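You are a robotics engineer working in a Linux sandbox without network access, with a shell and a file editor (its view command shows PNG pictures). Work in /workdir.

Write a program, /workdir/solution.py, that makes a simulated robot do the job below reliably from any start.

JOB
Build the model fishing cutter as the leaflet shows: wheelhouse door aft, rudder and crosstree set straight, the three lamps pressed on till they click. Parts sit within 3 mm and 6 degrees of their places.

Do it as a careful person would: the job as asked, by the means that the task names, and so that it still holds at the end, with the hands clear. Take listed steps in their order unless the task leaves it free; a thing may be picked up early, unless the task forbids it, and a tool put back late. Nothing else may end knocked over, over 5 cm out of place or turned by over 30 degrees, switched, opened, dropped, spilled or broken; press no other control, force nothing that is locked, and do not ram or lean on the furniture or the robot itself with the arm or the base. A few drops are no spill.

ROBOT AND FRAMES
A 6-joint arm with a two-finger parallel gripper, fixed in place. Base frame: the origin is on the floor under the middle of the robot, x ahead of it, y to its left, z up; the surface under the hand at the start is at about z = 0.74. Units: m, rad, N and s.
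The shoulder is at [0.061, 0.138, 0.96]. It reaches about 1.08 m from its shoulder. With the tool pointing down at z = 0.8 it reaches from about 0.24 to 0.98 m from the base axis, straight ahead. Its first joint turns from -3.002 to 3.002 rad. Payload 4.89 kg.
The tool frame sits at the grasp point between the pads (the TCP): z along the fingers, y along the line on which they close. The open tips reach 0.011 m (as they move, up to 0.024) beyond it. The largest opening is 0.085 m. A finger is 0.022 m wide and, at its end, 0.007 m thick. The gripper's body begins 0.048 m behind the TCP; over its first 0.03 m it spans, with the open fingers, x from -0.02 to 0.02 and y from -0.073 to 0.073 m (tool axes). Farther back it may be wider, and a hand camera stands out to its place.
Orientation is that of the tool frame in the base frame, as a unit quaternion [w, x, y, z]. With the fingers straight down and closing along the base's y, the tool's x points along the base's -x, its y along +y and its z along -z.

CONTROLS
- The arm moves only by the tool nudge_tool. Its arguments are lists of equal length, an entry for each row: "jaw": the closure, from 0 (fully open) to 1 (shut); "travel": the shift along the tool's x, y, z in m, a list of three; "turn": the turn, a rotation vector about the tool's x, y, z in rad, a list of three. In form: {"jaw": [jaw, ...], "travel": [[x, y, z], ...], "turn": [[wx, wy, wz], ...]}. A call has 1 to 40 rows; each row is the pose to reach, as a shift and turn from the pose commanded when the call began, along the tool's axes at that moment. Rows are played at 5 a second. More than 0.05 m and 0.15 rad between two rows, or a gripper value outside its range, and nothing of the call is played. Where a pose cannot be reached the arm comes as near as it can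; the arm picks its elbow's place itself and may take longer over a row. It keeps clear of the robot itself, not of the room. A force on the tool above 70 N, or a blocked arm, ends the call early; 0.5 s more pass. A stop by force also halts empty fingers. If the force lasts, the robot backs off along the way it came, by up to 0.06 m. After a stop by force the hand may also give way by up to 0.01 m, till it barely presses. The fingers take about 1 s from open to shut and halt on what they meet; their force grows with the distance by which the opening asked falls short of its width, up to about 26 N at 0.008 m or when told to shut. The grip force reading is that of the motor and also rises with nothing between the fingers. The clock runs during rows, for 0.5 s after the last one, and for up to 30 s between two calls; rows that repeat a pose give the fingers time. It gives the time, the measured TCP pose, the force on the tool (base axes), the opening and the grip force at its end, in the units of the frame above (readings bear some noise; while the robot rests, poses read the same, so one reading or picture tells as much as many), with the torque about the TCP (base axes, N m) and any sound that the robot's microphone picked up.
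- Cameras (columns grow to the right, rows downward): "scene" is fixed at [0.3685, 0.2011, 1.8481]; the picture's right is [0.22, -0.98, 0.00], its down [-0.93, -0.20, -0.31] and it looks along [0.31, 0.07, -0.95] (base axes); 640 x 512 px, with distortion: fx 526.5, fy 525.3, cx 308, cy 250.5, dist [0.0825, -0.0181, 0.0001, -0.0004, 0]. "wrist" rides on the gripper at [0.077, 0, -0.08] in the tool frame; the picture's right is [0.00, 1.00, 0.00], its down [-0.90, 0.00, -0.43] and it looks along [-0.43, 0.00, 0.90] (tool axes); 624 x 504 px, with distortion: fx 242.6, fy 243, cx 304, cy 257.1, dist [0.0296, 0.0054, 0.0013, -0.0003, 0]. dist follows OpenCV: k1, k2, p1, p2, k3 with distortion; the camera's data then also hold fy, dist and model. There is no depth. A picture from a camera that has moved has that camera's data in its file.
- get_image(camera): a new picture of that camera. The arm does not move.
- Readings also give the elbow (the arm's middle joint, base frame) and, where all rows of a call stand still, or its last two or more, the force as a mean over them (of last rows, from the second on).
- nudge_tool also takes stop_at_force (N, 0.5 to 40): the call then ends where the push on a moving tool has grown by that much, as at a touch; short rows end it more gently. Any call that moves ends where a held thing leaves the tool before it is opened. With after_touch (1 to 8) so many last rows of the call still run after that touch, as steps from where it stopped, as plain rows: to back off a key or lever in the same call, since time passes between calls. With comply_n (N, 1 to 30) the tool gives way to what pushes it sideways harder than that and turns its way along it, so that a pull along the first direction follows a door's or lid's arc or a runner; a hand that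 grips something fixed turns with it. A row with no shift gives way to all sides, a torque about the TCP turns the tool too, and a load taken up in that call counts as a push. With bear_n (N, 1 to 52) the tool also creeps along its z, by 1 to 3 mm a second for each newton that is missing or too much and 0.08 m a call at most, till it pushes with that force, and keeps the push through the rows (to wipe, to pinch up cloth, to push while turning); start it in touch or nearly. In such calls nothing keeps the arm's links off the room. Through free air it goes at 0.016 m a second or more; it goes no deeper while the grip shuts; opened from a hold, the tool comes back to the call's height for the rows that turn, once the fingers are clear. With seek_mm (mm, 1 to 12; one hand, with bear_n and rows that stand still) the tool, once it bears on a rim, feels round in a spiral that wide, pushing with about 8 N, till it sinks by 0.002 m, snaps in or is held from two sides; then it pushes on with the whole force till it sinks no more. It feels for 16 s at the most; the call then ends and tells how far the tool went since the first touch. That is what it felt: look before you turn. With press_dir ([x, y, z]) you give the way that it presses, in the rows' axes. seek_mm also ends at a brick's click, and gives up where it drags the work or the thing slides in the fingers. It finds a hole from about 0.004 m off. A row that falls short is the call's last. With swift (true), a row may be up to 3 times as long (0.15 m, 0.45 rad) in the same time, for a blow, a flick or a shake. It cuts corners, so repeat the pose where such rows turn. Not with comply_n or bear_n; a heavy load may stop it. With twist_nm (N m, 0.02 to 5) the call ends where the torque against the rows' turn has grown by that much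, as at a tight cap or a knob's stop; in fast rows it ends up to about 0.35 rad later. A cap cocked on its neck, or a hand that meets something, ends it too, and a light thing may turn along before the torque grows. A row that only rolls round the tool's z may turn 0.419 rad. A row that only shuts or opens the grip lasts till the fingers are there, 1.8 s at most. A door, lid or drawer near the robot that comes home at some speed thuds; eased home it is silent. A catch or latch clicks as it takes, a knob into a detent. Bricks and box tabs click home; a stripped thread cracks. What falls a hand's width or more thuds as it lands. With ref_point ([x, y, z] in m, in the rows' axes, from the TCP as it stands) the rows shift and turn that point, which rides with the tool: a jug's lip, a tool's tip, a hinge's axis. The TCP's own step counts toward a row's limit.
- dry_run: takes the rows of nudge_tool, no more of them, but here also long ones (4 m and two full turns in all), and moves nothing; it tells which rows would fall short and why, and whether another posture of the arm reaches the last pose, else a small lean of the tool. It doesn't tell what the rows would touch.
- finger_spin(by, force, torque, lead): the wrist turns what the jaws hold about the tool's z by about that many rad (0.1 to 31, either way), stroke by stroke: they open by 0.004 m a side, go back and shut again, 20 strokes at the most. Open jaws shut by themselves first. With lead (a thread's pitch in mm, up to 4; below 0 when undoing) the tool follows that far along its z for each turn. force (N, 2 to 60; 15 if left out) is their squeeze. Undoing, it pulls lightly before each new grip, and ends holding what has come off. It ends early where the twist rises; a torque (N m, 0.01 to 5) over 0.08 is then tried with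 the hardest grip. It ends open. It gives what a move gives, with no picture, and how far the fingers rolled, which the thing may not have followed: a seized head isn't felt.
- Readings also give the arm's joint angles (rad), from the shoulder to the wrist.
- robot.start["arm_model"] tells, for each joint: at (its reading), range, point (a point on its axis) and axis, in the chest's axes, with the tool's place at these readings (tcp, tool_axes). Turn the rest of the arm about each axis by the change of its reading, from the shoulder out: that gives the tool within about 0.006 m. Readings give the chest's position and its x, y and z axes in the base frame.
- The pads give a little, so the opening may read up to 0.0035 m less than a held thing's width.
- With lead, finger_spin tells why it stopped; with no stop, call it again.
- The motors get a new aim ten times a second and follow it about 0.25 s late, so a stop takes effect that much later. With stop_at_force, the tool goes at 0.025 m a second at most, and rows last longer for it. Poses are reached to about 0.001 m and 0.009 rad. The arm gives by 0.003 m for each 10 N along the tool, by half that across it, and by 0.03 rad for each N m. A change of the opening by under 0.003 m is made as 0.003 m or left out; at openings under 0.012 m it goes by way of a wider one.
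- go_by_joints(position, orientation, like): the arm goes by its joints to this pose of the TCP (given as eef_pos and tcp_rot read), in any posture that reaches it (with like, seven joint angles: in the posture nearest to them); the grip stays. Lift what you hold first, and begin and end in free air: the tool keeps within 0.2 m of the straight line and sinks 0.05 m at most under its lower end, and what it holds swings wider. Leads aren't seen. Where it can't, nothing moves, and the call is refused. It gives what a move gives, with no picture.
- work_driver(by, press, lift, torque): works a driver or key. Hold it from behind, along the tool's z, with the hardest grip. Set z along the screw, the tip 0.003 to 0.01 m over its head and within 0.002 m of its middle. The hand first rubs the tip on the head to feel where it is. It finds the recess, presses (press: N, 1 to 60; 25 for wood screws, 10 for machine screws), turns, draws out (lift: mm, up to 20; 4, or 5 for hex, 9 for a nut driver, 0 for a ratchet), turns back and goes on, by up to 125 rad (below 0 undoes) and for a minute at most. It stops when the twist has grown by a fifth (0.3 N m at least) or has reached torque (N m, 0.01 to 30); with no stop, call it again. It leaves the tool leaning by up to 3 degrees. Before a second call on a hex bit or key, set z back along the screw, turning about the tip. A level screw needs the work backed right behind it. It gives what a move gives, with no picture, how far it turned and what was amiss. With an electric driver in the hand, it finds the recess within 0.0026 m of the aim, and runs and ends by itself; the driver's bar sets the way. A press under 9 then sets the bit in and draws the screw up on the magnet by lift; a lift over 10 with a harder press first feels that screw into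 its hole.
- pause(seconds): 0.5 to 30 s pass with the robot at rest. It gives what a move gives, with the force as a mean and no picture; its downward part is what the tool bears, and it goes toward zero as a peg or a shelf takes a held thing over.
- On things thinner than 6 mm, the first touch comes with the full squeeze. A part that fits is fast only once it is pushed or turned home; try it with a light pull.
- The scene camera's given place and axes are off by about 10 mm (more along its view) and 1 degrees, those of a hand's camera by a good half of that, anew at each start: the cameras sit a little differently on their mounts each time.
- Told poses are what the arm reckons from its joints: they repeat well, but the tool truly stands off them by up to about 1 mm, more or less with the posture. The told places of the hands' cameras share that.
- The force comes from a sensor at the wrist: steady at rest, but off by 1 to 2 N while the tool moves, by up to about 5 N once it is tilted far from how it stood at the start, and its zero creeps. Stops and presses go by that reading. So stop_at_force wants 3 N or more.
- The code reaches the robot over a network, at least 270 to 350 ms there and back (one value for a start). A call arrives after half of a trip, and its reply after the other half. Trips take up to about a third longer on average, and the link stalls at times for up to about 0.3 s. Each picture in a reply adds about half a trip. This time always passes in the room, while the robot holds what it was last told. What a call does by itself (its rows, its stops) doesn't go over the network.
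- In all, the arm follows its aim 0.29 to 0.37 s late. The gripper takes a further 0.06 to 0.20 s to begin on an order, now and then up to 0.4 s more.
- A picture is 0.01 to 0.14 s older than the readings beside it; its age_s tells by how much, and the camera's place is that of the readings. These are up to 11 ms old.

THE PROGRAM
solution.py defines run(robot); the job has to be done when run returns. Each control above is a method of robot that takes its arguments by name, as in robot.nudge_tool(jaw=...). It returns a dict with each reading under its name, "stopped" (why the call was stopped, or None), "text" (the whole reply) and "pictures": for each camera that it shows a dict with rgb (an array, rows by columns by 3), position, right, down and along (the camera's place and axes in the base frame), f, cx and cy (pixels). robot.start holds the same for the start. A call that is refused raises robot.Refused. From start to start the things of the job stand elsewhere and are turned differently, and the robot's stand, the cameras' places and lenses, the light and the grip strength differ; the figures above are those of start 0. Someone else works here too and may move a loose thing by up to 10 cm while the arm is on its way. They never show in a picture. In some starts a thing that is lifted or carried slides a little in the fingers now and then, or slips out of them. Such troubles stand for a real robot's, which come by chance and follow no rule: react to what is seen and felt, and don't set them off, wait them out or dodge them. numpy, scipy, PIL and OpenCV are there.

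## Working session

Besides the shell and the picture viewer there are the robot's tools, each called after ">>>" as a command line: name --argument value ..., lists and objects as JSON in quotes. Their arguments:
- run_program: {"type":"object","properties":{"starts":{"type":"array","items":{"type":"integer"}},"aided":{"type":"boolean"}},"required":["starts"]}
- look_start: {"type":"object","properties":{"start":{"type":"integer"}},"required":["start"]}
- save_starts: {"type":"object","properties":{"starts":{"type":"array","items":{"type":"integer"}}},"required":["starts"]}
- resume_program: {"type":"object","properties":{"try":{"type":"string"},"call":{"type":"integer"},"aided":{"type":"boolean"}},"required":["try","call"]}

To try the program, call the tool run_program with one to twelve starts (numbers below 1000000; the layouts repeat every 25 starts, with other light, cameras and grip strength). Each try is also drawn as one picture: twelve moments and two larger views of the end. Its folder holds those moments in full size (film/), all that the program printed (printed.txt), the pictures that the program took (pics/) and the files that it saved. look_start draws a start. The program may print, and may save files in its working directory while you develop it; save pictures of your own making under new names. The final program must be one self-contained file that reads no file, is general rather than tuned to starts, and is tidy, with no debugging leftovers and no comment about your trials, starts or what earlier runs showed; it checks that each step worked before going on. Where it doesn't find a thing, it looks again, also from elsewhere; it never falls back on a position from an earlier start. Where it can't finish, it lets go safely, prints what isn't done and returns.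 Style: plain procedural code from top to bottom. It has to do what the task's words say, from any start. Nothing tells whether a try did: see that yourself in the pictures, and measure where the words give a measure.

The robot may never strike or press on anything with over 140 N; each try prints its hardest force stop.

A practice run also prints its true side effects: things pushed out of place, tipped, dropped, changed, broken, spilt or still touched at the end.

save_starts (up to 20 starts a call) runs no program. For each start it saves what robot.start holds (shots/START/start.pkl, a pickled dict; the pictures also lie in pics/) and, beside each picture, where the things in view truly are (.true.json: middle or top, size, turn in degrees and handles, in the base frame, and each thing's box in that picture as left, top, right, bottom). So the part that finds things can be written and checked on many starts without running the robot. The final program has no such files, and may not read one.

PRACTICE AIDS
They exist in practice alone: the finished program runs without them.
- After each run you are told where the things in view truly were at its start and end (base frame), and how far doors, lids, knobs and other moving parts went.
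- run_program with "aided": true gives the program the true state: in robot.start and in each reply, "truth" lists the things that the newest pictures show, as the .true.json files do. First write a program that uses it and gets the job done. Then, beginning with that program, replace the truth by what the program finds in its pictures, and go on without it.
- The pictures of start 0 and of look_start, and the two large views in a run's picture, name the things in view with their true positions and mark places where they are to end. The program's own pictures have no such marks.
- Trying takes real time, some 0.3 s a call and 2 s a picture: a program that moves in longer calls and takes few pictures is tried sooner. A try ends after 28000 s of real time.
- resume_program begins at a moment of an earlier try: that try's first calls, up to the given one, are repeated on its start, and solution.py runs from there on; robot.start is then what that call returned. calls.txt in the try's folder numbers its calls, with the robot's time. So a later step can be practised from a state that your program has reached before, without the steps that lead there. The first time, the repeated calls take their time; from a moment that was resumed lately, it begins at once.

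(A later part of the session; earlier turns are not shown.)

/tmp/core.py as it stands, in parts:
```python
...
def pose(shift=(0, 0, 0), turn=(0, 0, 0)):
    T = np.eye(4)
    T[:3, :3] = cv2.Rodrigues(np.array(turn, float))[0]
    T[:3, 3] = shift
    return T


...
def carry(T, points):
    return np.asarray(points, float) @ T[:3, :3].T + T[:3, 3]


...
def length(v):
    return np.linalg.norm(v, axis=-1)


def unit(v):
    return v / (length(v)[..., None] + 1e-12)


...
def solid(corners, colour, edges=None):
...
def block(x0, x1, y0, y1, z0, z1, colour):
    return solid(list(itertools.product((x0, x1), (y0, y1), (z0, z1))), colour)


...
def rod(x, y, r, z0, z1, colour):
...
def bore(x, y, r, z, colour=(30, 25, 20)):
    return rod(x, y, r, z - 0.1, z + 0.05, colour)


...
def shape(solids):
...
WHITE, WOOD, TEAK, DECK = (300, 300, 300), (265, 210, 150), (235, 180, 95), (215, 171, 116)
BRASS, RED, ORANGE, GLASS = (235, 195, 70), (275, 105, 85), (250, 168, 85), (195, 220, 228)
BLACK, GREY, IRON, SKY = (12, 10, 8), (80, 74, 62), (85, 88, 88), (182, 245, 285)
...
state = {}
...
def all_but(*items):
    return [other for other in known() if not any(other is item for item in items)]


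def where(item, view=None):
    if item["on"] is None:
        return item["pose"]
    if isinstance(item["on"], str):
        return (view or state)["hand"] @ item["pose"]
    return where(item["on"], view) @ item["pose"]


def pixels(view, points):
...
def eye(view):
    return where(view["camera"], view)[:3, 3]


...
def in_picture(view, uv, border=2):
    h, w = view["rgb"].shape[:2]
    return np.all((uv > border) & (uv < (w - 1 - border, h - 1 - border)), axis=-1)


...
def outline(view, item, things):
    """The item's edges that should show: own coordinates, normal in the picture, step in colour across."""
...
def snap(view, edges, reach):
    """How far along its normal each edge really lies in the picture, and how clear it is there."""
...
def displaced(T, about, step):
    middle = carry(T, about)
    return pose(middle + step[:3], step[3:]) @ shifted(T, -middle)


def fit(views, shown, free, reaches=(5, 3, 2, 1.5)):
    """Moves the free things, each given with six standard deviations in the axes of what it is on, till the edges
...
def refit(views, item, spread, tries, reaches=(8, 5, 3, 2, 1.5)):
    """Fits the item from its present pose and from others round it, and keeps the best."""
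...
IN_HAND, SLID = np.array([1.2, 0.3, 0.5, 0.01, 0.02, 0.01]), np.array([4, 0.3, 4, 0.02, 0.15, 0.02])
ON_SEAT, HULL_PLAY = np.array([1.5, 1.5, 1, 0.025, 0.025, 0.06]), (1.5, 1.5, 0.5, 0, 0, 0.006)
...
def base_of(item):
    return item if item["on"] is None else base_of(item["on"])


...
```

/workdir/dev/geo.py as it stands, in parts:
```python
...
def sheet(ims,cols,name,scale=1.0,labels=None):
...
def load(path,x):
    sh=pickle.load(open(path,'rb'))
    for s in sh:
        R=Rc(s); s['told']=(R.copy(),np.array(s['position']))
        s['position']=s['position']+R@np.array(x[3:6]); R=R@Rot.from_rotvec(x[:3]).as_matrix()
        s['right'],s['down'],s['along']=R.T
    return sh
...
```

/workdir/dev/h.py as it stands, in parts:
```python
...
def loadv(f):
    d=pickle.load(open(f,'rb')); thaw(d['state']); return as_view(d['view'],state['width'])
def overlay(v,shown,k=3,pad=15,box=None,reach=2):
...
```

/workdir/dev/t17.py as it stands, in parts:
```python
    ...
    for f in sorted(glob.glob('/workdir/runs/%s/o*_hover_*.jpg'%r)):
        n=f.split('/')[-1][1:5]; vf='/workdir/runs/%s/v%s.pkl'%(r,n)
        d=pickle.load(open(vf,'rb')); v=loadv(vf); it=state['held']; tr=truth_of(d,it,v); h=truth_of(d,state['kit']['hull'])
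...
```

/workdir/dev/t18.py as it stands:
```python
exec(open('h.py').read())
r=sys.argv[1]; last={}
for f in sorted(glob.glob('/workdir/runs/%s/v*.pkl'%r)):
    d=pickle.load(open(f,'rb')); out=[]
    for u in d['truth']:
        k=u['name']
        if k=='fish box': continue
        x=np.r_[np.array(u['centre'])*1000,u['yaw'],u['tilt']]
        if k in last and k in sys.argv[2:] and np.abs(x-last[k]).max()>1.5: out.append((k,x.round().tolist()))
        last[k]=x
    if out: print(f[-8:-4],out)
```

```bash
cd /workdir/dev; cat > t20.py <<'E'
exec(open('h.py').read())
ims=[]
for a in sys.argv[1:]:
    r,n=a.split(':'); v=loadv('/workdir/runs/%s/v%04d.pkl'%(r,int(n))); it=state['held']
    sh=refit([v],it,IN_HAND,1,(3,2,1.5))
    c=pixels(v,carry(where(it,v),it['shape']['middle'] if 'mast' not in it['kind'] else (0,0,100))).astype(int)
    R=45 if 'mast' not in it['kind'] else 90
    box=(c[0]-R,c[1]-R,c[0]+R,min(c[1]+R,503)); k=4 if R==45 else 2
    raw=cv2.resize(np.clip(v['rgb'][box[1]:box[3],box[0]:box[2]],0,255).astype(np.uint8),None,fx=k,fy=k,interpolation=cv2.INTER_CUBIC)
    im=overlay(v,[it],k=k,box=box)
    for i in (raw,im): ims.append(np.pad(i,((0,360-i.shape[0]),(0,360-i.shape[1]),(0,0))))
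    print(a,it['kind'],round(sh,2))
sheet(ims,4,'a.png')
E
python t20.py 010_start0:273 010_start3:201 010_start11:158 010_start0:167 010_start3:357 010_start11:182 010_start11:261 010_start3:231
```

```text
010_start0:273 capstan 0.42
010_start3:201 capstan 0.43
010_start11:158 red lamp 0.46
010_start0:167 green lamp 0.47
010_start3:357 yellow lamp 0.43
010_start11:182 red lamp 0.48
010_start11:261 lifebuoy 0.38
010_start3:231 lifebuoy 0.51
```

View /workdir/v/a.png

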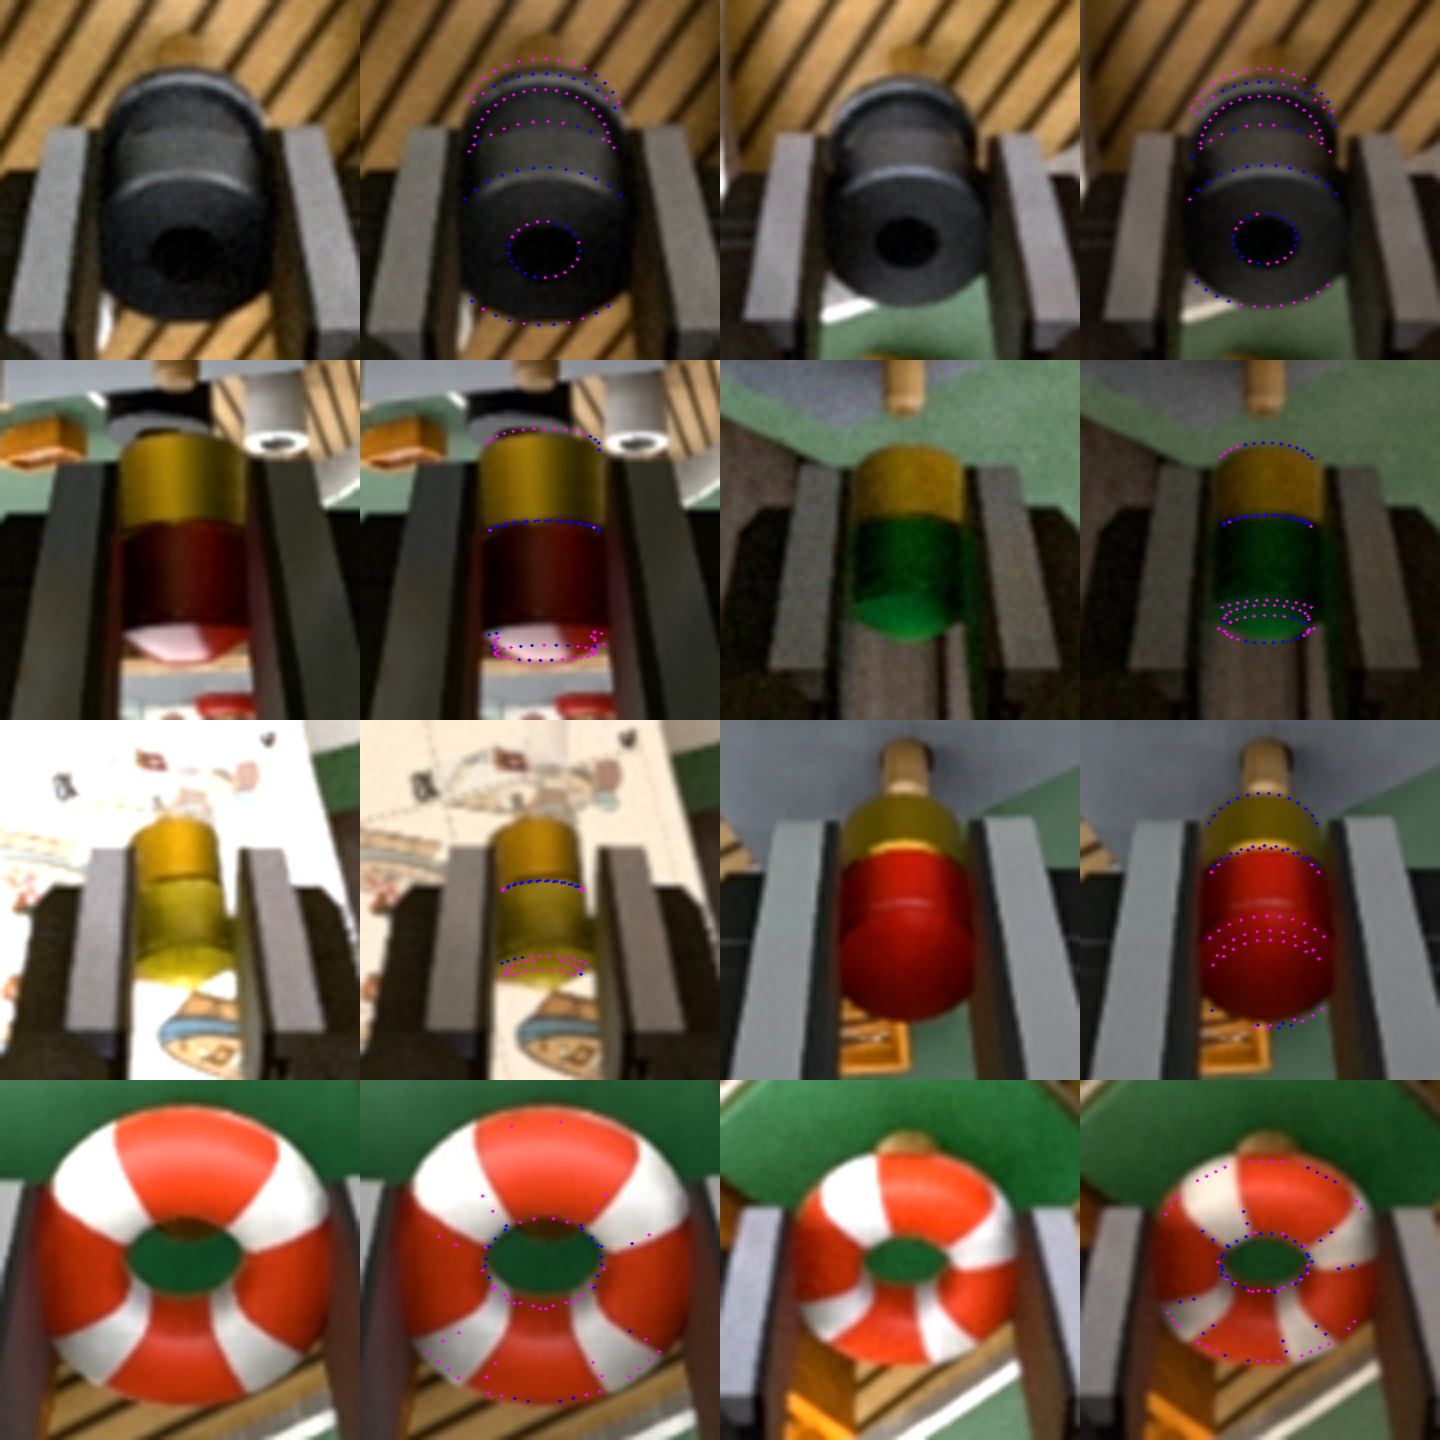

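```bash
cd /workdir/dev; python lv.py 010_start0 128 150 f | cut -c1-220; echo; python lv.py 010_start3 97 120 f | cut -c1-220; python t18.py 010_start0 "green side lamp" "cutter hull" | head -8;  python t18.py 010_start3 "green side lamp" "cutter hull" | head -8; cat pfit.py | head -70
```

```text
128  base hull 0.83 [-0.22 -0.2 -0.13 0. 0. 0.02]
128  placed roof 0.82 [-0.58 -0.03 -0.04 0.26 -0.11 0.65]
128 == roof attempt 1
128  off seat [0.58 -0.04 0. 0.01] False
128 == green lamp attempt 0
128  off seat [357.94 -143.96 1.57 0.] False
128  plan True ((13.18), 14.6, 'lean', ([37., 52.]), ([530.08, 242.7 , 747.22, -8.41, 117.17, 115.35])) cpu 405
128  go [537. 300. 807.] height 867 spare 0.9 [20, 0]
129  play 29 [-0.1 1.1 1.8] [-0.7 -0.5 4.1] 29.2
130  close green lamp 0.55 [-1.98 -1.11 -0.53 -0.68 2.53 0.]
131  play 3 [0.7 7.8 13.8] [-12.1 10.8 36.1] 29.2
132  play 11 {'saf': 6} [0.8 20.3 28.5] [-1.3 -1.4 -0.6] 29.2 stopped in row 3: F
133  play 3 [-2.5 0.7 -0.5] [-10.6 -3.3 -1.] 29.2
133 !! mishap: the fingers missed the green lamp
134  play 5 [2.4 -0.3 0.9] [-0.9 -1.1 -1.1] 29.2
134 == green lamp attempt 1
134  go [539. 251. 990.] height 837 spare 4.1 [17, 20]
135  play 36 [1.1 0. -0.4] [-0.9 -0.3 -1.2] 85.2
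136  play 30 [-0.4 0.3 -0.2] [-0.5 -0.3 -0.3] 85.2
137  go [565. 173. 976.] height 976 spare 10.0 [20, 20]
138  play 20 [-0.2 -0.2 0.3] [-1.3 0.5 -0.5] 85.2
139  go [449. 194. 968.] height 968 spare 10.0 [20, 20]
140  play 21 [0.2 -0.4 -0.2] [0.8 -1.6 0.6] 85.2
141  go [504. 318. 974.] height 968 spare 10.0 [20, 20]
142  play 37 [-0.8 0.3 0.1] [-0.4 -1.1 -0.6] 85.2
143  play 5 [0.1 0.3 0.8] [-0.9 -1.1 -0.3] 85.2
144  stock hull 2 0.24
144  stock red lamp 3 0.45
144  locate hull 0.78 [752.31 398.95 740.17 -0. -0. -176.16]
144  locate green lamp 0.73 [531.77 242.65 746.06 3.06 120.17 128.5]
144  off seat [367.34 -144.81 1.5 0.] False
144  plan False ((0.29), 14.6, 'lean', ([4., 8.]), ([531.77, 242.65, 746.06, 3.06, 120.17, 128.5])) cpu 454
144  go [532. 265. 817.] height 817 spare 8.8 [20, 20]
145  play 30 [1. -0.6 -0.1] [-0.5 -0.6 -0.3] 29.6
146  close green lamp 0.8 [1.1 -0.06 0.15 0.09 -3.9 -0.27]
147  play 3 [0.6 0.3 0.] [-1. -0.4 -0.5] 29.6
148  play 7 {'saf': 6} [-0.1 -0.3 -0.1] [-0.4 -0.2 0.1] 29.6
149  play 4 [0. 0.1 0.] [-0.5 -0.4 0.2] 14.8
150  play 6 [0. 0.1 0.4] [-0.4 -0.2 -0.6] 14.8
150  go [450. -236. 800.] height 830 spare 2.0 [-3, -4]

97  base hull 0.88 [-0.24 -0.1 -0.04 0. 0. -0.03]
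97  placed roof 0.94 [-0.03 0.2 -0.6 -0.28 0.43 -0.29]
97 == roof attempt 1
97  off seat [0.2 -0.6 0.01 0.01] False
97 == green lamp attempt 0
97  off seat [226.18 -144.1 1.57 0.] False
97  plan True ((7.99), 14.6, 'lean', ([52., 37.]), ([498.76, -295.4 , 747.98, 58.88, 74.87, 57.08])) cpu 330
97  go [568. -297. 796.] height 886 spare 1.7 [20, -1]
98  play 28 [-0.6 0.4 -0.5] [-1.4 -1.6 0.5] 29.6
99  play 8 [0.3 -0.4 0.6] [-2.5 -1.9 4.8] 29.6
100  close green lamp 0.6 [0.31 0.04 0.31 -0.43 1.62 0.]
101  play 3 [-0.5 0.2 0.6] [-2.7 -1.6 6.6] 29.6
102  play 7 {'saf': 6} [-0.3 0.2 -0.9] [-1.6 -1.7 1.1] 29.6
103  play 4 [0. 0.1 0.] [-1.6 -1.3 1.1] 0.0
104  play 4 [0. -0.1 0.] [-1.6 -1.6 1.2] 30.0
105  play 6 [-0.3 -0. 0.2] [-2. -1.7 0.9] 30.0
105 !! mishap: the fingers missed the green lamp
106  play 5 [0.4 -0.2 0.] [-1.7 -1.4 0.4] 30.0
106 == green lamp attempt 1
106  go [510. -297. 991.] height 826 spare 10.0 [20, 20]
107  play 38 [0. -0.4 0.] [-0.6 -0.7 0.3] 84.8
108  play 24 [0. 0.3 -0.2] [-0.6 -0.4 -0.4] 84.8
109  go [455. -357. 977.] height 977 spare 10.0 [20, 20]
110  play 20 [-0.5 0.4 -0.] [-0.9 1.1 -0.7] 84.8
111  go [417. -245. 968.] height 968 spare 10.0 [20, 20]
112  play 21 [0.3 -0.4 0.7] [-0.7 -0.2 -0.5] 84.8
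113  go [552. -233. 975.] height 971 spare 10.0 [20, 20]
114  play 37 [0.2 0.2 0.] [-1.1 -1.1 0.6] 84.8
115  play 5 [-0.5 -0.2 0.1] [-1.3 -1.3 0.3] 84.8
116  locate green lamp 0.73 [489.46 -356. 747.98 18.77 105.93 97.46]
116  off seat [169.46 -144.1 1.57 0.] False
116  plan True ((6.95), 14.6, 'lean', ([60., 30.]), ([489.46, -356. , 747.98, 18.77, 105.93, 97.46])) cpu 366
116  go [532. -295. 789.] height 789 spare 2.0 [20, -4]
117  play 18 [0.3 1.5 0.] [-1.3 -1.1 1.6] 30.0
118  close green lamp 0.64 [0.56 0.15 0.73 0.32 -1.19 -0.]
119  play 3 [0.1 -0.7 -0.1] [-1.4 -1.6 1.6] 30.0
120  play 7 {'saf': 6} [0. -0.3 0.6] [-1.1 -1.2 1.4] 30.0
0053 [('cutter hull', [755.0, 378.0, 821.0, 177.0, 0.0])]
0137 [('cutter hull', [754.0, 398.0, 821.0, -176.0, 0.0])]
0153 [('green side lamp', [442.0, -232.0, 757.0, -93.0, 94.0])]
0158 [('green side lamp', [441.0, -231.0, 747.0, -120.0, 90.0])]
0184 [('green side lamp', [853.0, 420.0, 904.0, -123.0, 0.0])]
0132 [('cutter hull', [474.0, -604.0, 821.0, -133.0, 0.0])]
0456 [('cutter hull', [472.0, -603.0, 821.0, -134.0, 0.0])]
from dv import *
import dv
G=dv.__dict__
COUNTS=[]; STATE=dict(i=0,rec=True)
def cnt(n):
    if STATE['rec']: COUNTS.append(n); return n
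    STATE['i']+=1; return COUNTS[STATE['i']-1]
def edge(a,b,radius=0.0):
    a,b=np.array(a,float),np.array(b,float); n=cnt(int(np.clip(length(b-a)/1.5,1,24)))
    points=a+(b-a)*(np.arange(n)[:,None]+0.5)/n
    return np.c_[points,np.tile(unit(b-a),(n,1)),np.full(n,radius)]
def circle(x,y,z,r,radius=0.0):
    a=np.linspace(0,2*np.pi,cnt(int(np.clip(5*r,16,40))),endpoint=False)
    return np.c_[x+r*np.cos(a),y+r*np.sin(a),z+0*a,-np.sin(a),np.cos(a),0*a,radius+0*a]
G['edge']=edge; G['circle']=circle
def build(f,P,rec):
    if rec: COUNTS.clear()
    STATE.update(i=0,rec=rec); s=f(P); STATE['rec']=True; return s
def pts(view,item,samples):
    T=where(item,view); p,a=carry(T,samples[:,:3]),samples[:,3:6]@T[:3,:3].T
    return p+unit(np.cross(a,unit(p-eye(view))))*samples[:,6:]
def pfit(f,P,SD,item,views,free,others=(),reaches=(4,3,2,1.5,1.5),quiet=False):
    names=[k for k in P if SD.get(k,SD.get('*',0))>0]; P0=dict(P); sd=np.array([SD.get(k,SD.get('*')) for k in names])
    first=[t['pose'] for t,_ in free]; spread=np.array([s for _,s in free],float).ravel(); used=np.flatnonzero(spread)
    x=np.zeros(len(names)+len(used))
    def setp(x):
        for k,v,s in zip(names,x,sd): P[k]=P0[k]+v*s
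        full=np.zeros(len(spread)); full[used]=x[len(names):]*spread[used]
        for (t,_),T,v in zip(free,first,full.reshape(-1,6)): t['pose']=T@pose(v[:3],v[3:])
    for reach in reaches:
        setp(x); item['shape']=build(f,P,True); E0=item['shape']['edges']; M=[]
        for v in views:
            e=outline(v,item,[item]+list(others)); M.append((v,e)+snap(v,e,reach))
        def miss(x,shape_too):
            setp(x); E=build(f,P,False)['edges'] if shape_too else E0
            assert len(E)==len(E0)
            return np.concatenate([np.sum((pixels(v,pts(v,item,E[e['index']]))-e['uv'])*e['normal'],1)-o for v,e,o,w in M])
        trust=np.concatenate([m[3] for m in M]); m0=miss(x,False)
        J=np.array([(miss(x+1e-4*e,i<len(names))-m0)/1e-4 for i,e in enumerate(np.eye(len(x)))]).T
        step=np.zeros(len(x))
        for scale in (reach/2,reach/3,reach/4,reach/4):
            w=trust/(1+((m0+J@step)/scale)**2)/scale**2/4; W=J.T*w; H=W@J+np.eye(len(x))
            step=-np.linalg.solve(H,W@m0+x)
        x=x+step; r=m0+J@step
        print('reach',reach,'n',len(r),'found %.2f'%np.mean((trust>0)&(abs(r)<1)),'med %.2f'%np.median(abs(r[trust>0])))
    setp(x); item['shape']=build(f,P,True); s=np.sqrt(np.diag(np.linalg.inv(H)))
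    print({k:round(float(P[k]),2) for k in P}); print('weak',{k:round(float(a*b),2) for k,a,b in zip(names,s,sd) if a*b>0.15})
    return P
def colours(item,views,others=()):
    """median seen colour over the shading factor, for each distinct colour of the shape"""
    acc={}
    sh0=item['shape']; cols=sh0['colours']; keys=[tuple(c) for c in cols]; U=sorted(set(k for k in keys if not np.isnan(k[0])))
    tmp=dict(sh0); tmp['colours']=np.array([[1,U.index(k)+1,0] if not np.isnan(k[0]) else [np.nan]*3 for k in keys],float)
    it=dict(item); it['shape']=tmp
    for v in views:
        h,w=v['rgb'].shape[:2]; uv=np.stack(np.meshgrid(np.arange(0,w,2),np.arange(0,h,2)),-1).reshape(-1,2)
        d,c,o=cast(v,rays(v,uv),[it]+list(others)+v['fingers']); k=np.flatnonzero((o==0)&~np.isnan(c[:,0]))
        for i in k: acc.setdefault((int(round(c[i,1]/c[i,0]))-1,bool(c[i,0]>0.9)),[]).append(v['rgb'][uv[i,1],uv[i,0]]/c[i,0])
    for (i,top),a in sorted(acc.items()): print(np.array(U[i]).astype(int),'top' if top else 'side',np.median(a,0).round(),len(a))
sh=pickle.load(open('../runs/004_start11/shots.pkl','rb'))
cam=thing('camera',NOM@pose((-1.38,0.16,17.32),(0.0009,0.006,0.0104)),'hand')
V=[mkview(s,cam) for s in sh]
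```

```bash
cd /workdir/dev; cat > pf2.py <<'E'
exec(open('h.py').read())
COUNTS=[]; ST=dict(i=0,rec=True)
def cnt(n):
    if ST['rec']: COUNTS.append(n); return n
    ST['i']+=1; return COUNTS[ST['i']-1]
def edge(a,b,radius=0.0):
    a,b=np.array(a,float),np.array(b,float); n=cnt(int(np.clip(length(b-a)/1.5,1,24)))
    points=a+(b-a)*(np.arange(n)[:,None]+0.5)/n
    return np.c_[points,np.tile(unit(b-a),(n,1)),np.full(n,radius)]
def circle(x,y,z,r,radius=0.0):
    a=np.linspace(0,2*np.pi,cnt(int(np.clip(5*r,16,40))),endpoint=False)
    return np.c_[x+r*np.cos(a),y+r*np.sin(a),z+0*a,-np.sin(a),np.cos(a),0*a,radius+0*a]
def build(f,P,rec,kind):
    if rec: COUNTS.clear()
    ST.update(i=0,rec=rec); s=f(P,kind); ST['rec']=True; return s
def records(kind,runs,tags=('close','hover','placed'),skip=()):
    R=[]
    for r in runs:
        for f in sorted(glob.glob('/workdir/runs/%s/o*_%s.jpg'%(r,'*'+kind.replace(' ','_')))):
            b=f.split('/')[-1]; n=b[1:5]; tag=b.split('_')[1]
            if tag not in tags or (r,int(n)) in skip: continue
            v=loadv('/workdir/runs/%s/v%s.pkl'%(r,n)); k=b[:-4].split('_',2)[2].replace('_',' ')
            it=state['held'] if tag=='hover' else state['kit'][k]
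            if tag!='hover' and it['on'] is not None:
                bs=base_of(it); fit([v],[bs],[(bs,HULL_PLAY)],(5,3,2,1.5))
            others=[dict(t,pose=where(t,v),on=None) for t in all_but(it) if length(where(t,v)[:3,3]-where(it,v)[:3,3])<t['shape']['radius']+150]
            T=where(it,v); me=dict(it,pose=T,on=None)
            if tag=='hover': A=v['hand'][:3,:3]; S=np.array([.7,.3,.5,.01,.02,.01])
            else: A=np.eye(3); S=np.array([1.5,1.5,.6,.02,.02,.1])
            R.append(dict(v=v,it=me,others=others,A=A,S=S,name='%s:%s %s'%(r[4:],n,tag)))
    return R
def pts(view,item,samples):
    T=item['pose']; p,a=carry(T,samples[:,:3]),samples[:,3:6]@T[:3,:3].T
    return p+unit(np.cross(a,unit(p-eye(view))))*samples[:,6:]
def pfit(f,P,SD,R,reaches=(5,4,3,2,1.5,1.5)):
    names=[k for k in P if SD.get(k,SD.get('*',0))>0]; P0=dict(P); sd=np.array([SD.get(k,SD.get('*')) for k in names]); n=len(names)
    first=[r['it']['pose'] for r in R]; x=np.zeros(n+6*len(R))
    def par(x): return dict(P0,**{k:P0[k]+v*s for k,v,s in zip(names,x,sd)})
    def place(i,y):
        r=R[i]; s=y*r['S']; r['it']['pose']=displaced(first[i],r['it']['shape']['middle'],np.r_[r['A']@s[:3],r['A']@s[3:]])
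    for reach in reaches:
        sh={k:build(f,par(x),True,k) for k in set(r['it']['kind'] for r in R)}; k0=R[0]['it']['kind']; E0=sh[k0]['edges']
        Es=[build(f,par(x[:n]+1e-3*e),False,k0)['edges'] for e in np.eye(n)]
        J=[];M=[];W=[];O=[]
        for i,r in enumerate(R):
            it,v=r['it'],r['v']; it['shape']=sh[it['kind']]; y=x[n+6*i:n+6*i+6]; place(i,y)
            e=outline(v,it,r['others']+[it]); o,w=snap(v,e,reach)
            def miss(E): return np.sum((pixels(v,pts(v,it,E[e['index']]))-e['uv'])*e['normal'],1)-o
            m=miss(E0); j=np.zeros((len(m),len(x)))
            for a,E in enumerate(Es): j[:,a]=(miss(E)-m)/1e-3
            for a,d in enumerate(np.eye(6)): place(i,y+1e-3*d); j[:,n+6*i+a]=(miss(E0)-m)/1e-3
            J.append(j);M.append(m);W.append(w);O.append(np.full(len(m),i))
        J=np.vstack(J);m0=np.concatenate(M);trust=np.concatenate(W);O=np.concatenate(O); step=np.zeros(len(x))
        for scale in (reach/2,reach/3,reach/4,reach/4):
            w=trust/(1+((m0+J@step)/scale)**2)/scale**2/4; Wt=J.T*w; H=Wt@J+np.eye(len(x)); step=-np.linalg.solve(H,Wt@m0+x)
        x=x+step; res=m0+J@step; found=(trust>0)&(abs(res)<1)
    for i in range(len(R)): place(i,x[n+6*i:n+6*i+6]); R[i]['share']=found[O==i].sum()/max(20,np.sum(O==i))
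    print('found %.2f'%found.mean(),' '.join('%s%.2f'%(r['name'].split()[1][0],r['share']) for r in R))
    P=par(x); s=np.sqrt(np.diag(np.linalg.inv(H)))
    print({k:round(float(P[k]),2) for k in P}); print('weak',{k:round(float(a*b),2) for k,a,b in zip(names,s,sd) if a*b>0.2})
    return P
def show(R,cols=6,size=240,name='a.png'):
    ims=[]
    for r in R:
        v,it=r['v'],r['it']; uv=pixels(v,carry(it['pose'],it['shape']['corners'])); uv=uv[in_picture(v,uv,0)]
        if not len(uv): continue
        c=(uv.min(0)+uv.max(0))/2; h=int((uv.max(0)-uv.min(0)).max()/2+6); k=size/(2*h); lo=c-h
        im=cv2.warpAffine(np.clip(v['rgb'],0,255).astype(np.uint8),np.array([[k,0,-lo[0]*k],[0,k,-lo[1]*k]]),(size,size),flags=cv2.INTER_CUBIC)
        e=outline(v,it,r['others']+[it]); o,w=snap(v,e,1.5)
        for p,a,b in zip(e['uv'],o,w):
            q=(p-lo)*k; cv2.circle(im,(int(q[0]*8),int(q[1]*8)),10,(0,0,255) if (b>0 and abs(a)<1) else (255,0,255),-1,cv2.LINE_AA,3)
        ims.append(im)
    sheet(ims,cols,name)
RUNS=['010_start11','010_start0','010_start3']
E
cat > t21.py <<'E'
exec(open('pf2.py').read())
def cone(r,z0,z1,colour):
    a=np.arange(12)*np.pi/6
    return solid([(r*np.cos(t),r*np.sin(t),z0) for t in a]+[(0,0,z1)],colour,[edge((r*np.cos(t),r*np.sin(t),z0),(0,0,z1)) for t in a[:0]])
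COL={'red lamp':(262,88,70),'green lamp':(65,210,108),'yellow lamp':(292,264,118)}
def f(P,k): return shape([rod(0,0,P['r1'],P['z0'],P['h1'],BRASS),rod(0,0,P['r2'],P['h1'],P['h2'],COL[k]),cone(P['r2'],P['h2'],P['h3'],COL[k]),bore(0,0,P['rb'],P['z0'],(75,35,5))])
R=records('lamp',RUNS,skip=[('010_start11',165),('010_start3',363),('010_start3',486),('010_start0',420)])
print([r['name'] for r in R])
pfit(f,dict(r1=7,r2=7.3,z0=0,h1=10.7,h2=21.5,h3=23.5,rb=3.2),{'*':1,'h3':0},R); show(R,7,200)
E
python t21.py
```

```text
['start11:0112 close', 'start11:0119 hover', 'start11:0124 placed', 'start11:0126 close', 'start11:0133 hover', 'start11:0140 placed', 'start11:0150 close', 'start11:0158 hover', 'start11:0176 close', 'start11:0182 hover', 'start11:0188 placed', 'start11:0325 close', 'start11:0332 hover', 'start11:0337 placed', 'start11:0339 close', 'start11:0346 hover', 'start11:0352 placed', 'start0:0130 close', 'start0:0146 close', 'start0:0153 hover', 'start0:0158 placed', 'start0:0160 close', 'start0:0167 hover', 'start0:0174 placed', 'start0:0184 close', 'start0:0191 hover', 'start0:0196 placed', 'start0:0199 close', 'start0:0207 hover', 'start0:0214 placed', 'start0:0413 close', 'start0:0430 placed', 'start3:0100 close', 'start3:0118 close', 'start3:0125 hover', 'start3:0132 placed', 'start3:0142 close', 'start3:0149 hover', 'start3:0155 placed', 'start3:0350 close', 'start3:0357 hover', 'start3:0478 close']
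found 0.76 c0.78 h0.69 p0.85 c0.74 h0.73 p0.71 c0.81 h0.80 c0.81 h0.67 p0.69 c0.79 h0.76 p0.71 c0.82 h0.72 p0.84 c0.71 c0.80 h0.61 p0.79 c0.81 h0.76 p0.83 c0.88 h0.58 p0.89 c0.79 h0.62 p0.71 c0.88 p0.17 c0.81 c0.74 h0.80 p0.79 c0.79 h0.81 p0.80 c0.82 h0.65 c0.76
{'r1': 6.98, 'r2': 7.28, 'z0': 0.66, 'h1': 10.94, 'h2': 21.72, 'h3': 23.5, 'rb': 3.44}
weak {}
```

View /workdir/v/a.png

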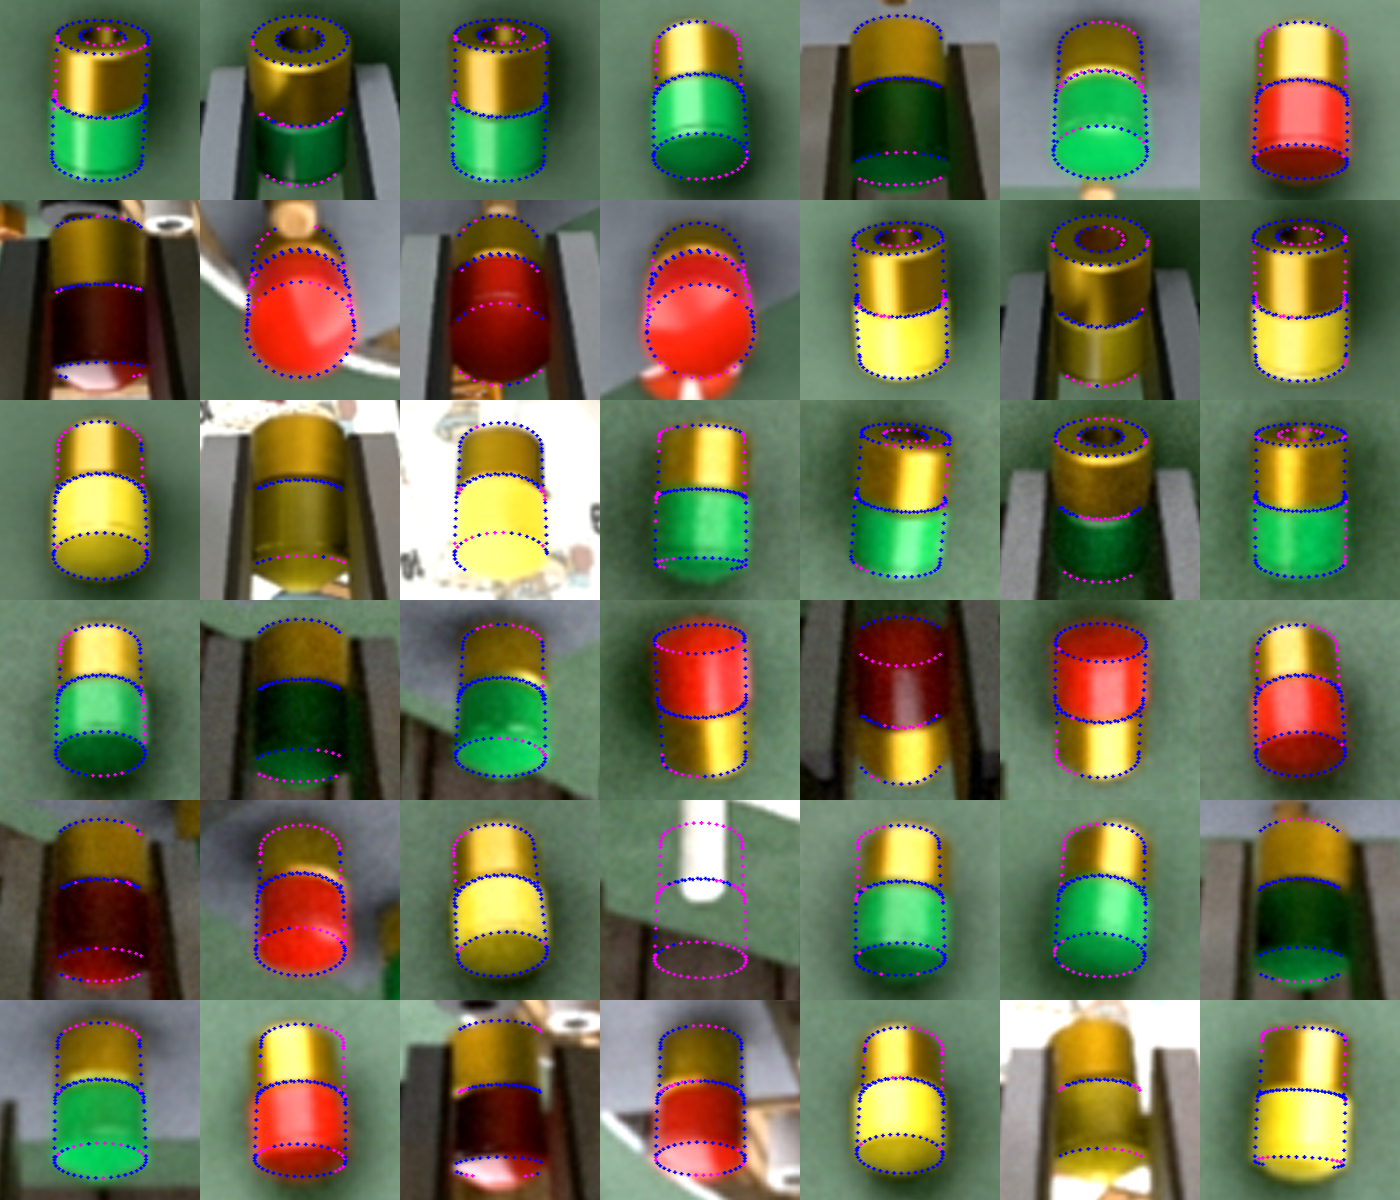

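```bash
cd /workdir/dev; python - <<'E'
import pickle,glob
S={}
for f in sorted(glob.glob('/workdir/runs/010_start*/v00[0-2]*.pkl')):
    for u in pickle.load(open(f,'rb'))['truth']:
        S.setdefault(u['name'],{k:u[k] for k in u if k in('size','centre','tilt','foot_top_z')})
for k,v in S.items(): print(k,v)
E
cat > t22.py <<'E'
exec(open('pf2.py').read())
R=records('capstan',RUNS,skip=[('010_start0',n) for n in (282,291,299)]); n=len(R)
def f(P,k): return shape([rod(0,0,P['r1'],P['z0'],P['h1'],IRON),rod(0,0,P['r2'],P['h1'],P['h2'],IRON),rod(0,0,P['r3'],P['h2'],P['h3'],(130,137,143)),bore(0,0,P['rb'],P['h3'],BLACK)])
pfit(f,dict(r1=11.5,r2=9.5,r3=11.3,z0=0.5,h1=4,h2=15.5,h3=25,rb=4.3),{'*':1},R); show(R,5,280)
E
python t22.py
```

```text
cutter hull {'centre': [0.755, 0.38, 0.821], 'size': [0.399, 0.126, 0.162], 'tilt': 0, 'foot_top_z': [0.74, 0.902]}
engine casing {'centre': [0.637, 0.015, 0.76], 'size': [0.1, 0.056, 0.04], 'tilt': 0, 'foot_top_z': [0.74, 0.78]}
wheelhouse {'centre': [0.496, -0.161, 0.76], 'size': [0.048, 0.05, 0.04], 'tilt': 0, 'foot_top_z': [0.74, 0.78]}
wheelhouse roof {'centre': [0.481, 0.147, 0.744], 'size': [0.056, 0.058, 0.009], 'tilt': 0, 'foot_top_z': [0.74, 0.749]}
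funnel {'centre': [0.718, 0.127, 0.764], 'size': [0.02, 0.02, 0.048], 'tilt': 0, 'foot_top_z': [0.74, 0.788]}
fish hatch {'centre': [0.603, 0.249, 0.755], 'size': [0.05, 0.056, 0.031], 'tilt': 0, 'foot_top_z': [0.74, 0.771]}
lifebuoy {'centre': [0.557, 0.495, 0.745], 'size': [0.033, 0.031, 0.01], 'tilt': 0, 'foot_top_z': [0.74, 0.75]}
fish box {'centre': [0.683, 0.224, 0.751], 'size': [0.028, 0.048, 0.023], 'tilt': 0, 'foot_top_z': [0.74, 0.763]}
capstan {'centre': [0.459, 0.483, 0.752], 'size': [0.024, 0.024, 0.025], 'tilt': 0, 'foot_top_z': [0.74, 0.765]}
main mast {'centre': [0.72, 0.582, 0.822], 'size': [0.012, 0.012, 0.14], 'tilt': 0, 'foot_top_z': [0.752, 0.892]}
crosstree {'centre': [0.465, -0.065, 0.744], 'size': [0.014, 0.068, 0.009], 'tilt': 0, 'foot_top_z': [0.74, 0.749]}
mizzen mast {'centre': [0.684, 0.638, 0.82], 'size': [0.076, 0.012, 0.138], 'tilt': 2, 'foot_top_z': [0.75, 0.89]}
danish flag {'centre': [0.627, 0.649, 0.782], 'size': [0.05, 0.014, 0.031], 'tilt': 3, 'foot_top_z': [0.765, 0.799]}
rudder {'centre': [0.577, 0.677, 0.792], 'size': [0.051, 0.012, 0.074], 'tilt': 3, 'foot_top_z': [0.754, 0.831]}
red side lamp {'centre': [0.637, 0.503, 0.747], 'size': [0.015, 0.015, 0.024], 'tilt': 90, 'foot_top_z': [0.74, 0.755]}
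green side lamp {'centre': [0.533, 0.253, 0.747], 'size': [0.015, 0.015, 0.024], 'tilt': 90, 'foot_top_z': [0.74, 0.755]}
found 0.71 c0.52 h0.65 p0.78 c0.70 h0.79 p0.85 c0.68 h0.66 p0.78
{'r1': 11.73, 'r2': 11.84, 'r3': 11.88, 'z0': 0.88, 'h1': 2.22, 'h2': 16.32, 'h3': 25.26, 'rb': 4.17}
weak {'z0': 0.48, 'h1': 0.52, 'h2': 0.38, 'h3': 0.36}
```

View /workdir/v/a.png

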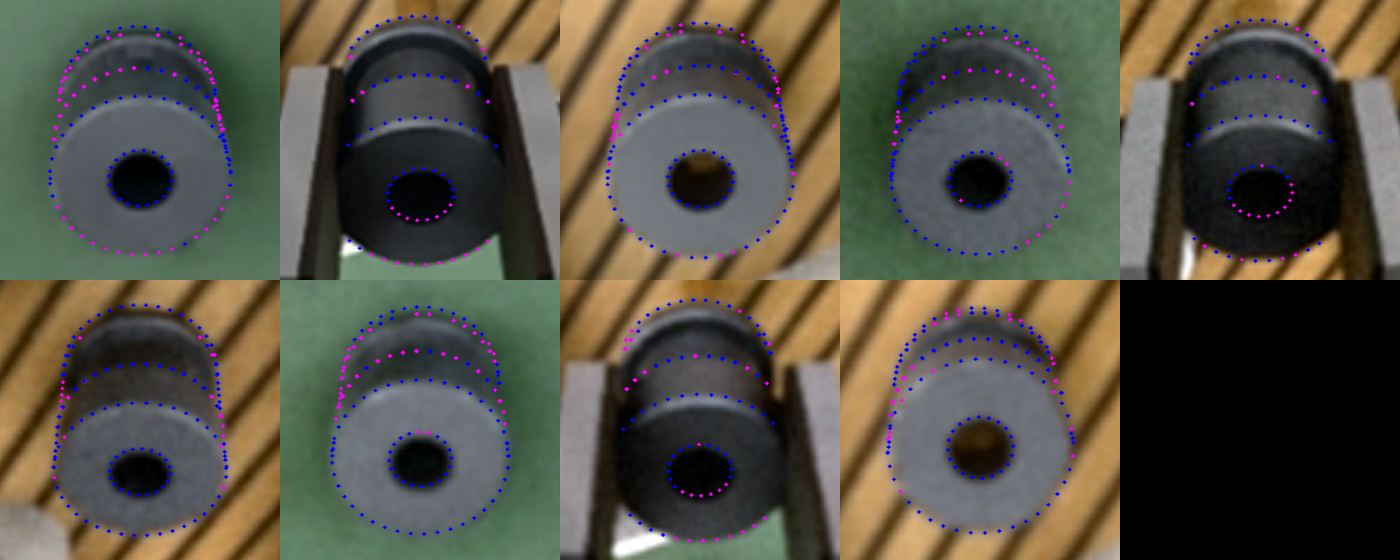

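```bash
cd /workdir/dev; cat > t23.py <<'E'
exec(open('pf2.py').read())
R=records('lifebuoy',RUNS); 
def f(P,k):
    solids = []
    for i in range(12):
        ends = [pose(turn=(0, 0, (i + k) * np.pi / 6)) for k in (-0.5, 0.5)]
        section = [(P['R'] + (P['r']-0.3) * np.cos(a), 0, 5 + (P['r']-0.3) * np.sin(a)) for a in np.arange(8) * np.pi / 4]
        a, b = (carry(T, (P['R']*1.012, 0, 5)) for T in ends)
        marks = [edge(a, b, P['r']), edge(a, b, -P['r']), edge(*(carry(ends[0], (r, 0, 9.7)) for r in (9.5, 13.5)))]
        solids.append(solid(np.vstack([carry(T, section) for T in ends]), WHITE if i % 3 == 0 else RED, marks))
    return shape(solids)
pfit(f,dict(R=11.5,r=5.),{'*':1},R); A=R
R=records('main mast',RUNS,skip=[('010_start0',n) for n in (363,370)]); 
def f(P,k): return shape([rod(0, 0, P['r1'], 0, P['h1'], TEAK), rod(0, 0, P['r2'], P['h1'], P['h2'], (330, 330, 330))])
pfit(f,dict(r1=5.75,r2=3.4,h1=105,h2=139.2),{'*':1},R); A+=R
R=records('flag',RUNS,skip=[('010_start0',n) for n in (392,)]); 
def f(P,k): return shape([rod(0, 0, P['r'], P['z0'], P['h'], WOOD), block(P['x'], -6.5, -1, 1, P['a'], P['b'], RED),
                   block(P['x']-0.2, -6.5, -1.2, 1.2, P['c'], P['d'], WHITE), block(P['e'], P['f'], -1.25, 1.25, P['a']-0.3, P['b']+0.3, WHITE)])
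pfit(f,dict(r=7,z0=0,h=30.7,x=-42.5,a=4,b=31,c=15,d=20.1,e=-22.2,f=-17.6),{'*':1},R); A+=R
show(A,7,200)
E
python t23.py
```

```text
found 0.87 c0.95 h0.42 p0.77 c0.92 h0.85 p0.90 c0.93 h0.91 c0.94 h0.88 p0.88
{'R': 11.89, 'r': 5.71}
weak {}
found 0.61 c0.70 h0.65 p0.64 c0.61 h0.40 p0.51 c0.68 h0.65 p0.67
{'r1': 5.56, 'r2': 3.5, 'h1': 105.9, 'h2': 139.36}
weak {'h1': 0.45, 'h2': 0.47}
found 0.63 c0.85 h0.53 p0.64 c0.71 h0.33 p0.29 c0.74 h0.70 p0.61
{'r': 6.84, 'z0': 0.93, 'h': 30.97, 'x': -42.52, 'a': 3.86, 'b': 31.61, 'c': 14.99, 'd': 20.2, 'e': -21.86, 'f': -17.39}
weak {'z0': 0.43, 'h': 0.36, 'x': 0.32, 'a': 0.95, 'b': 0.36, 'c': 0.79, 'd': 0.76, 'e': 0.26, 'f': 0.24}
```

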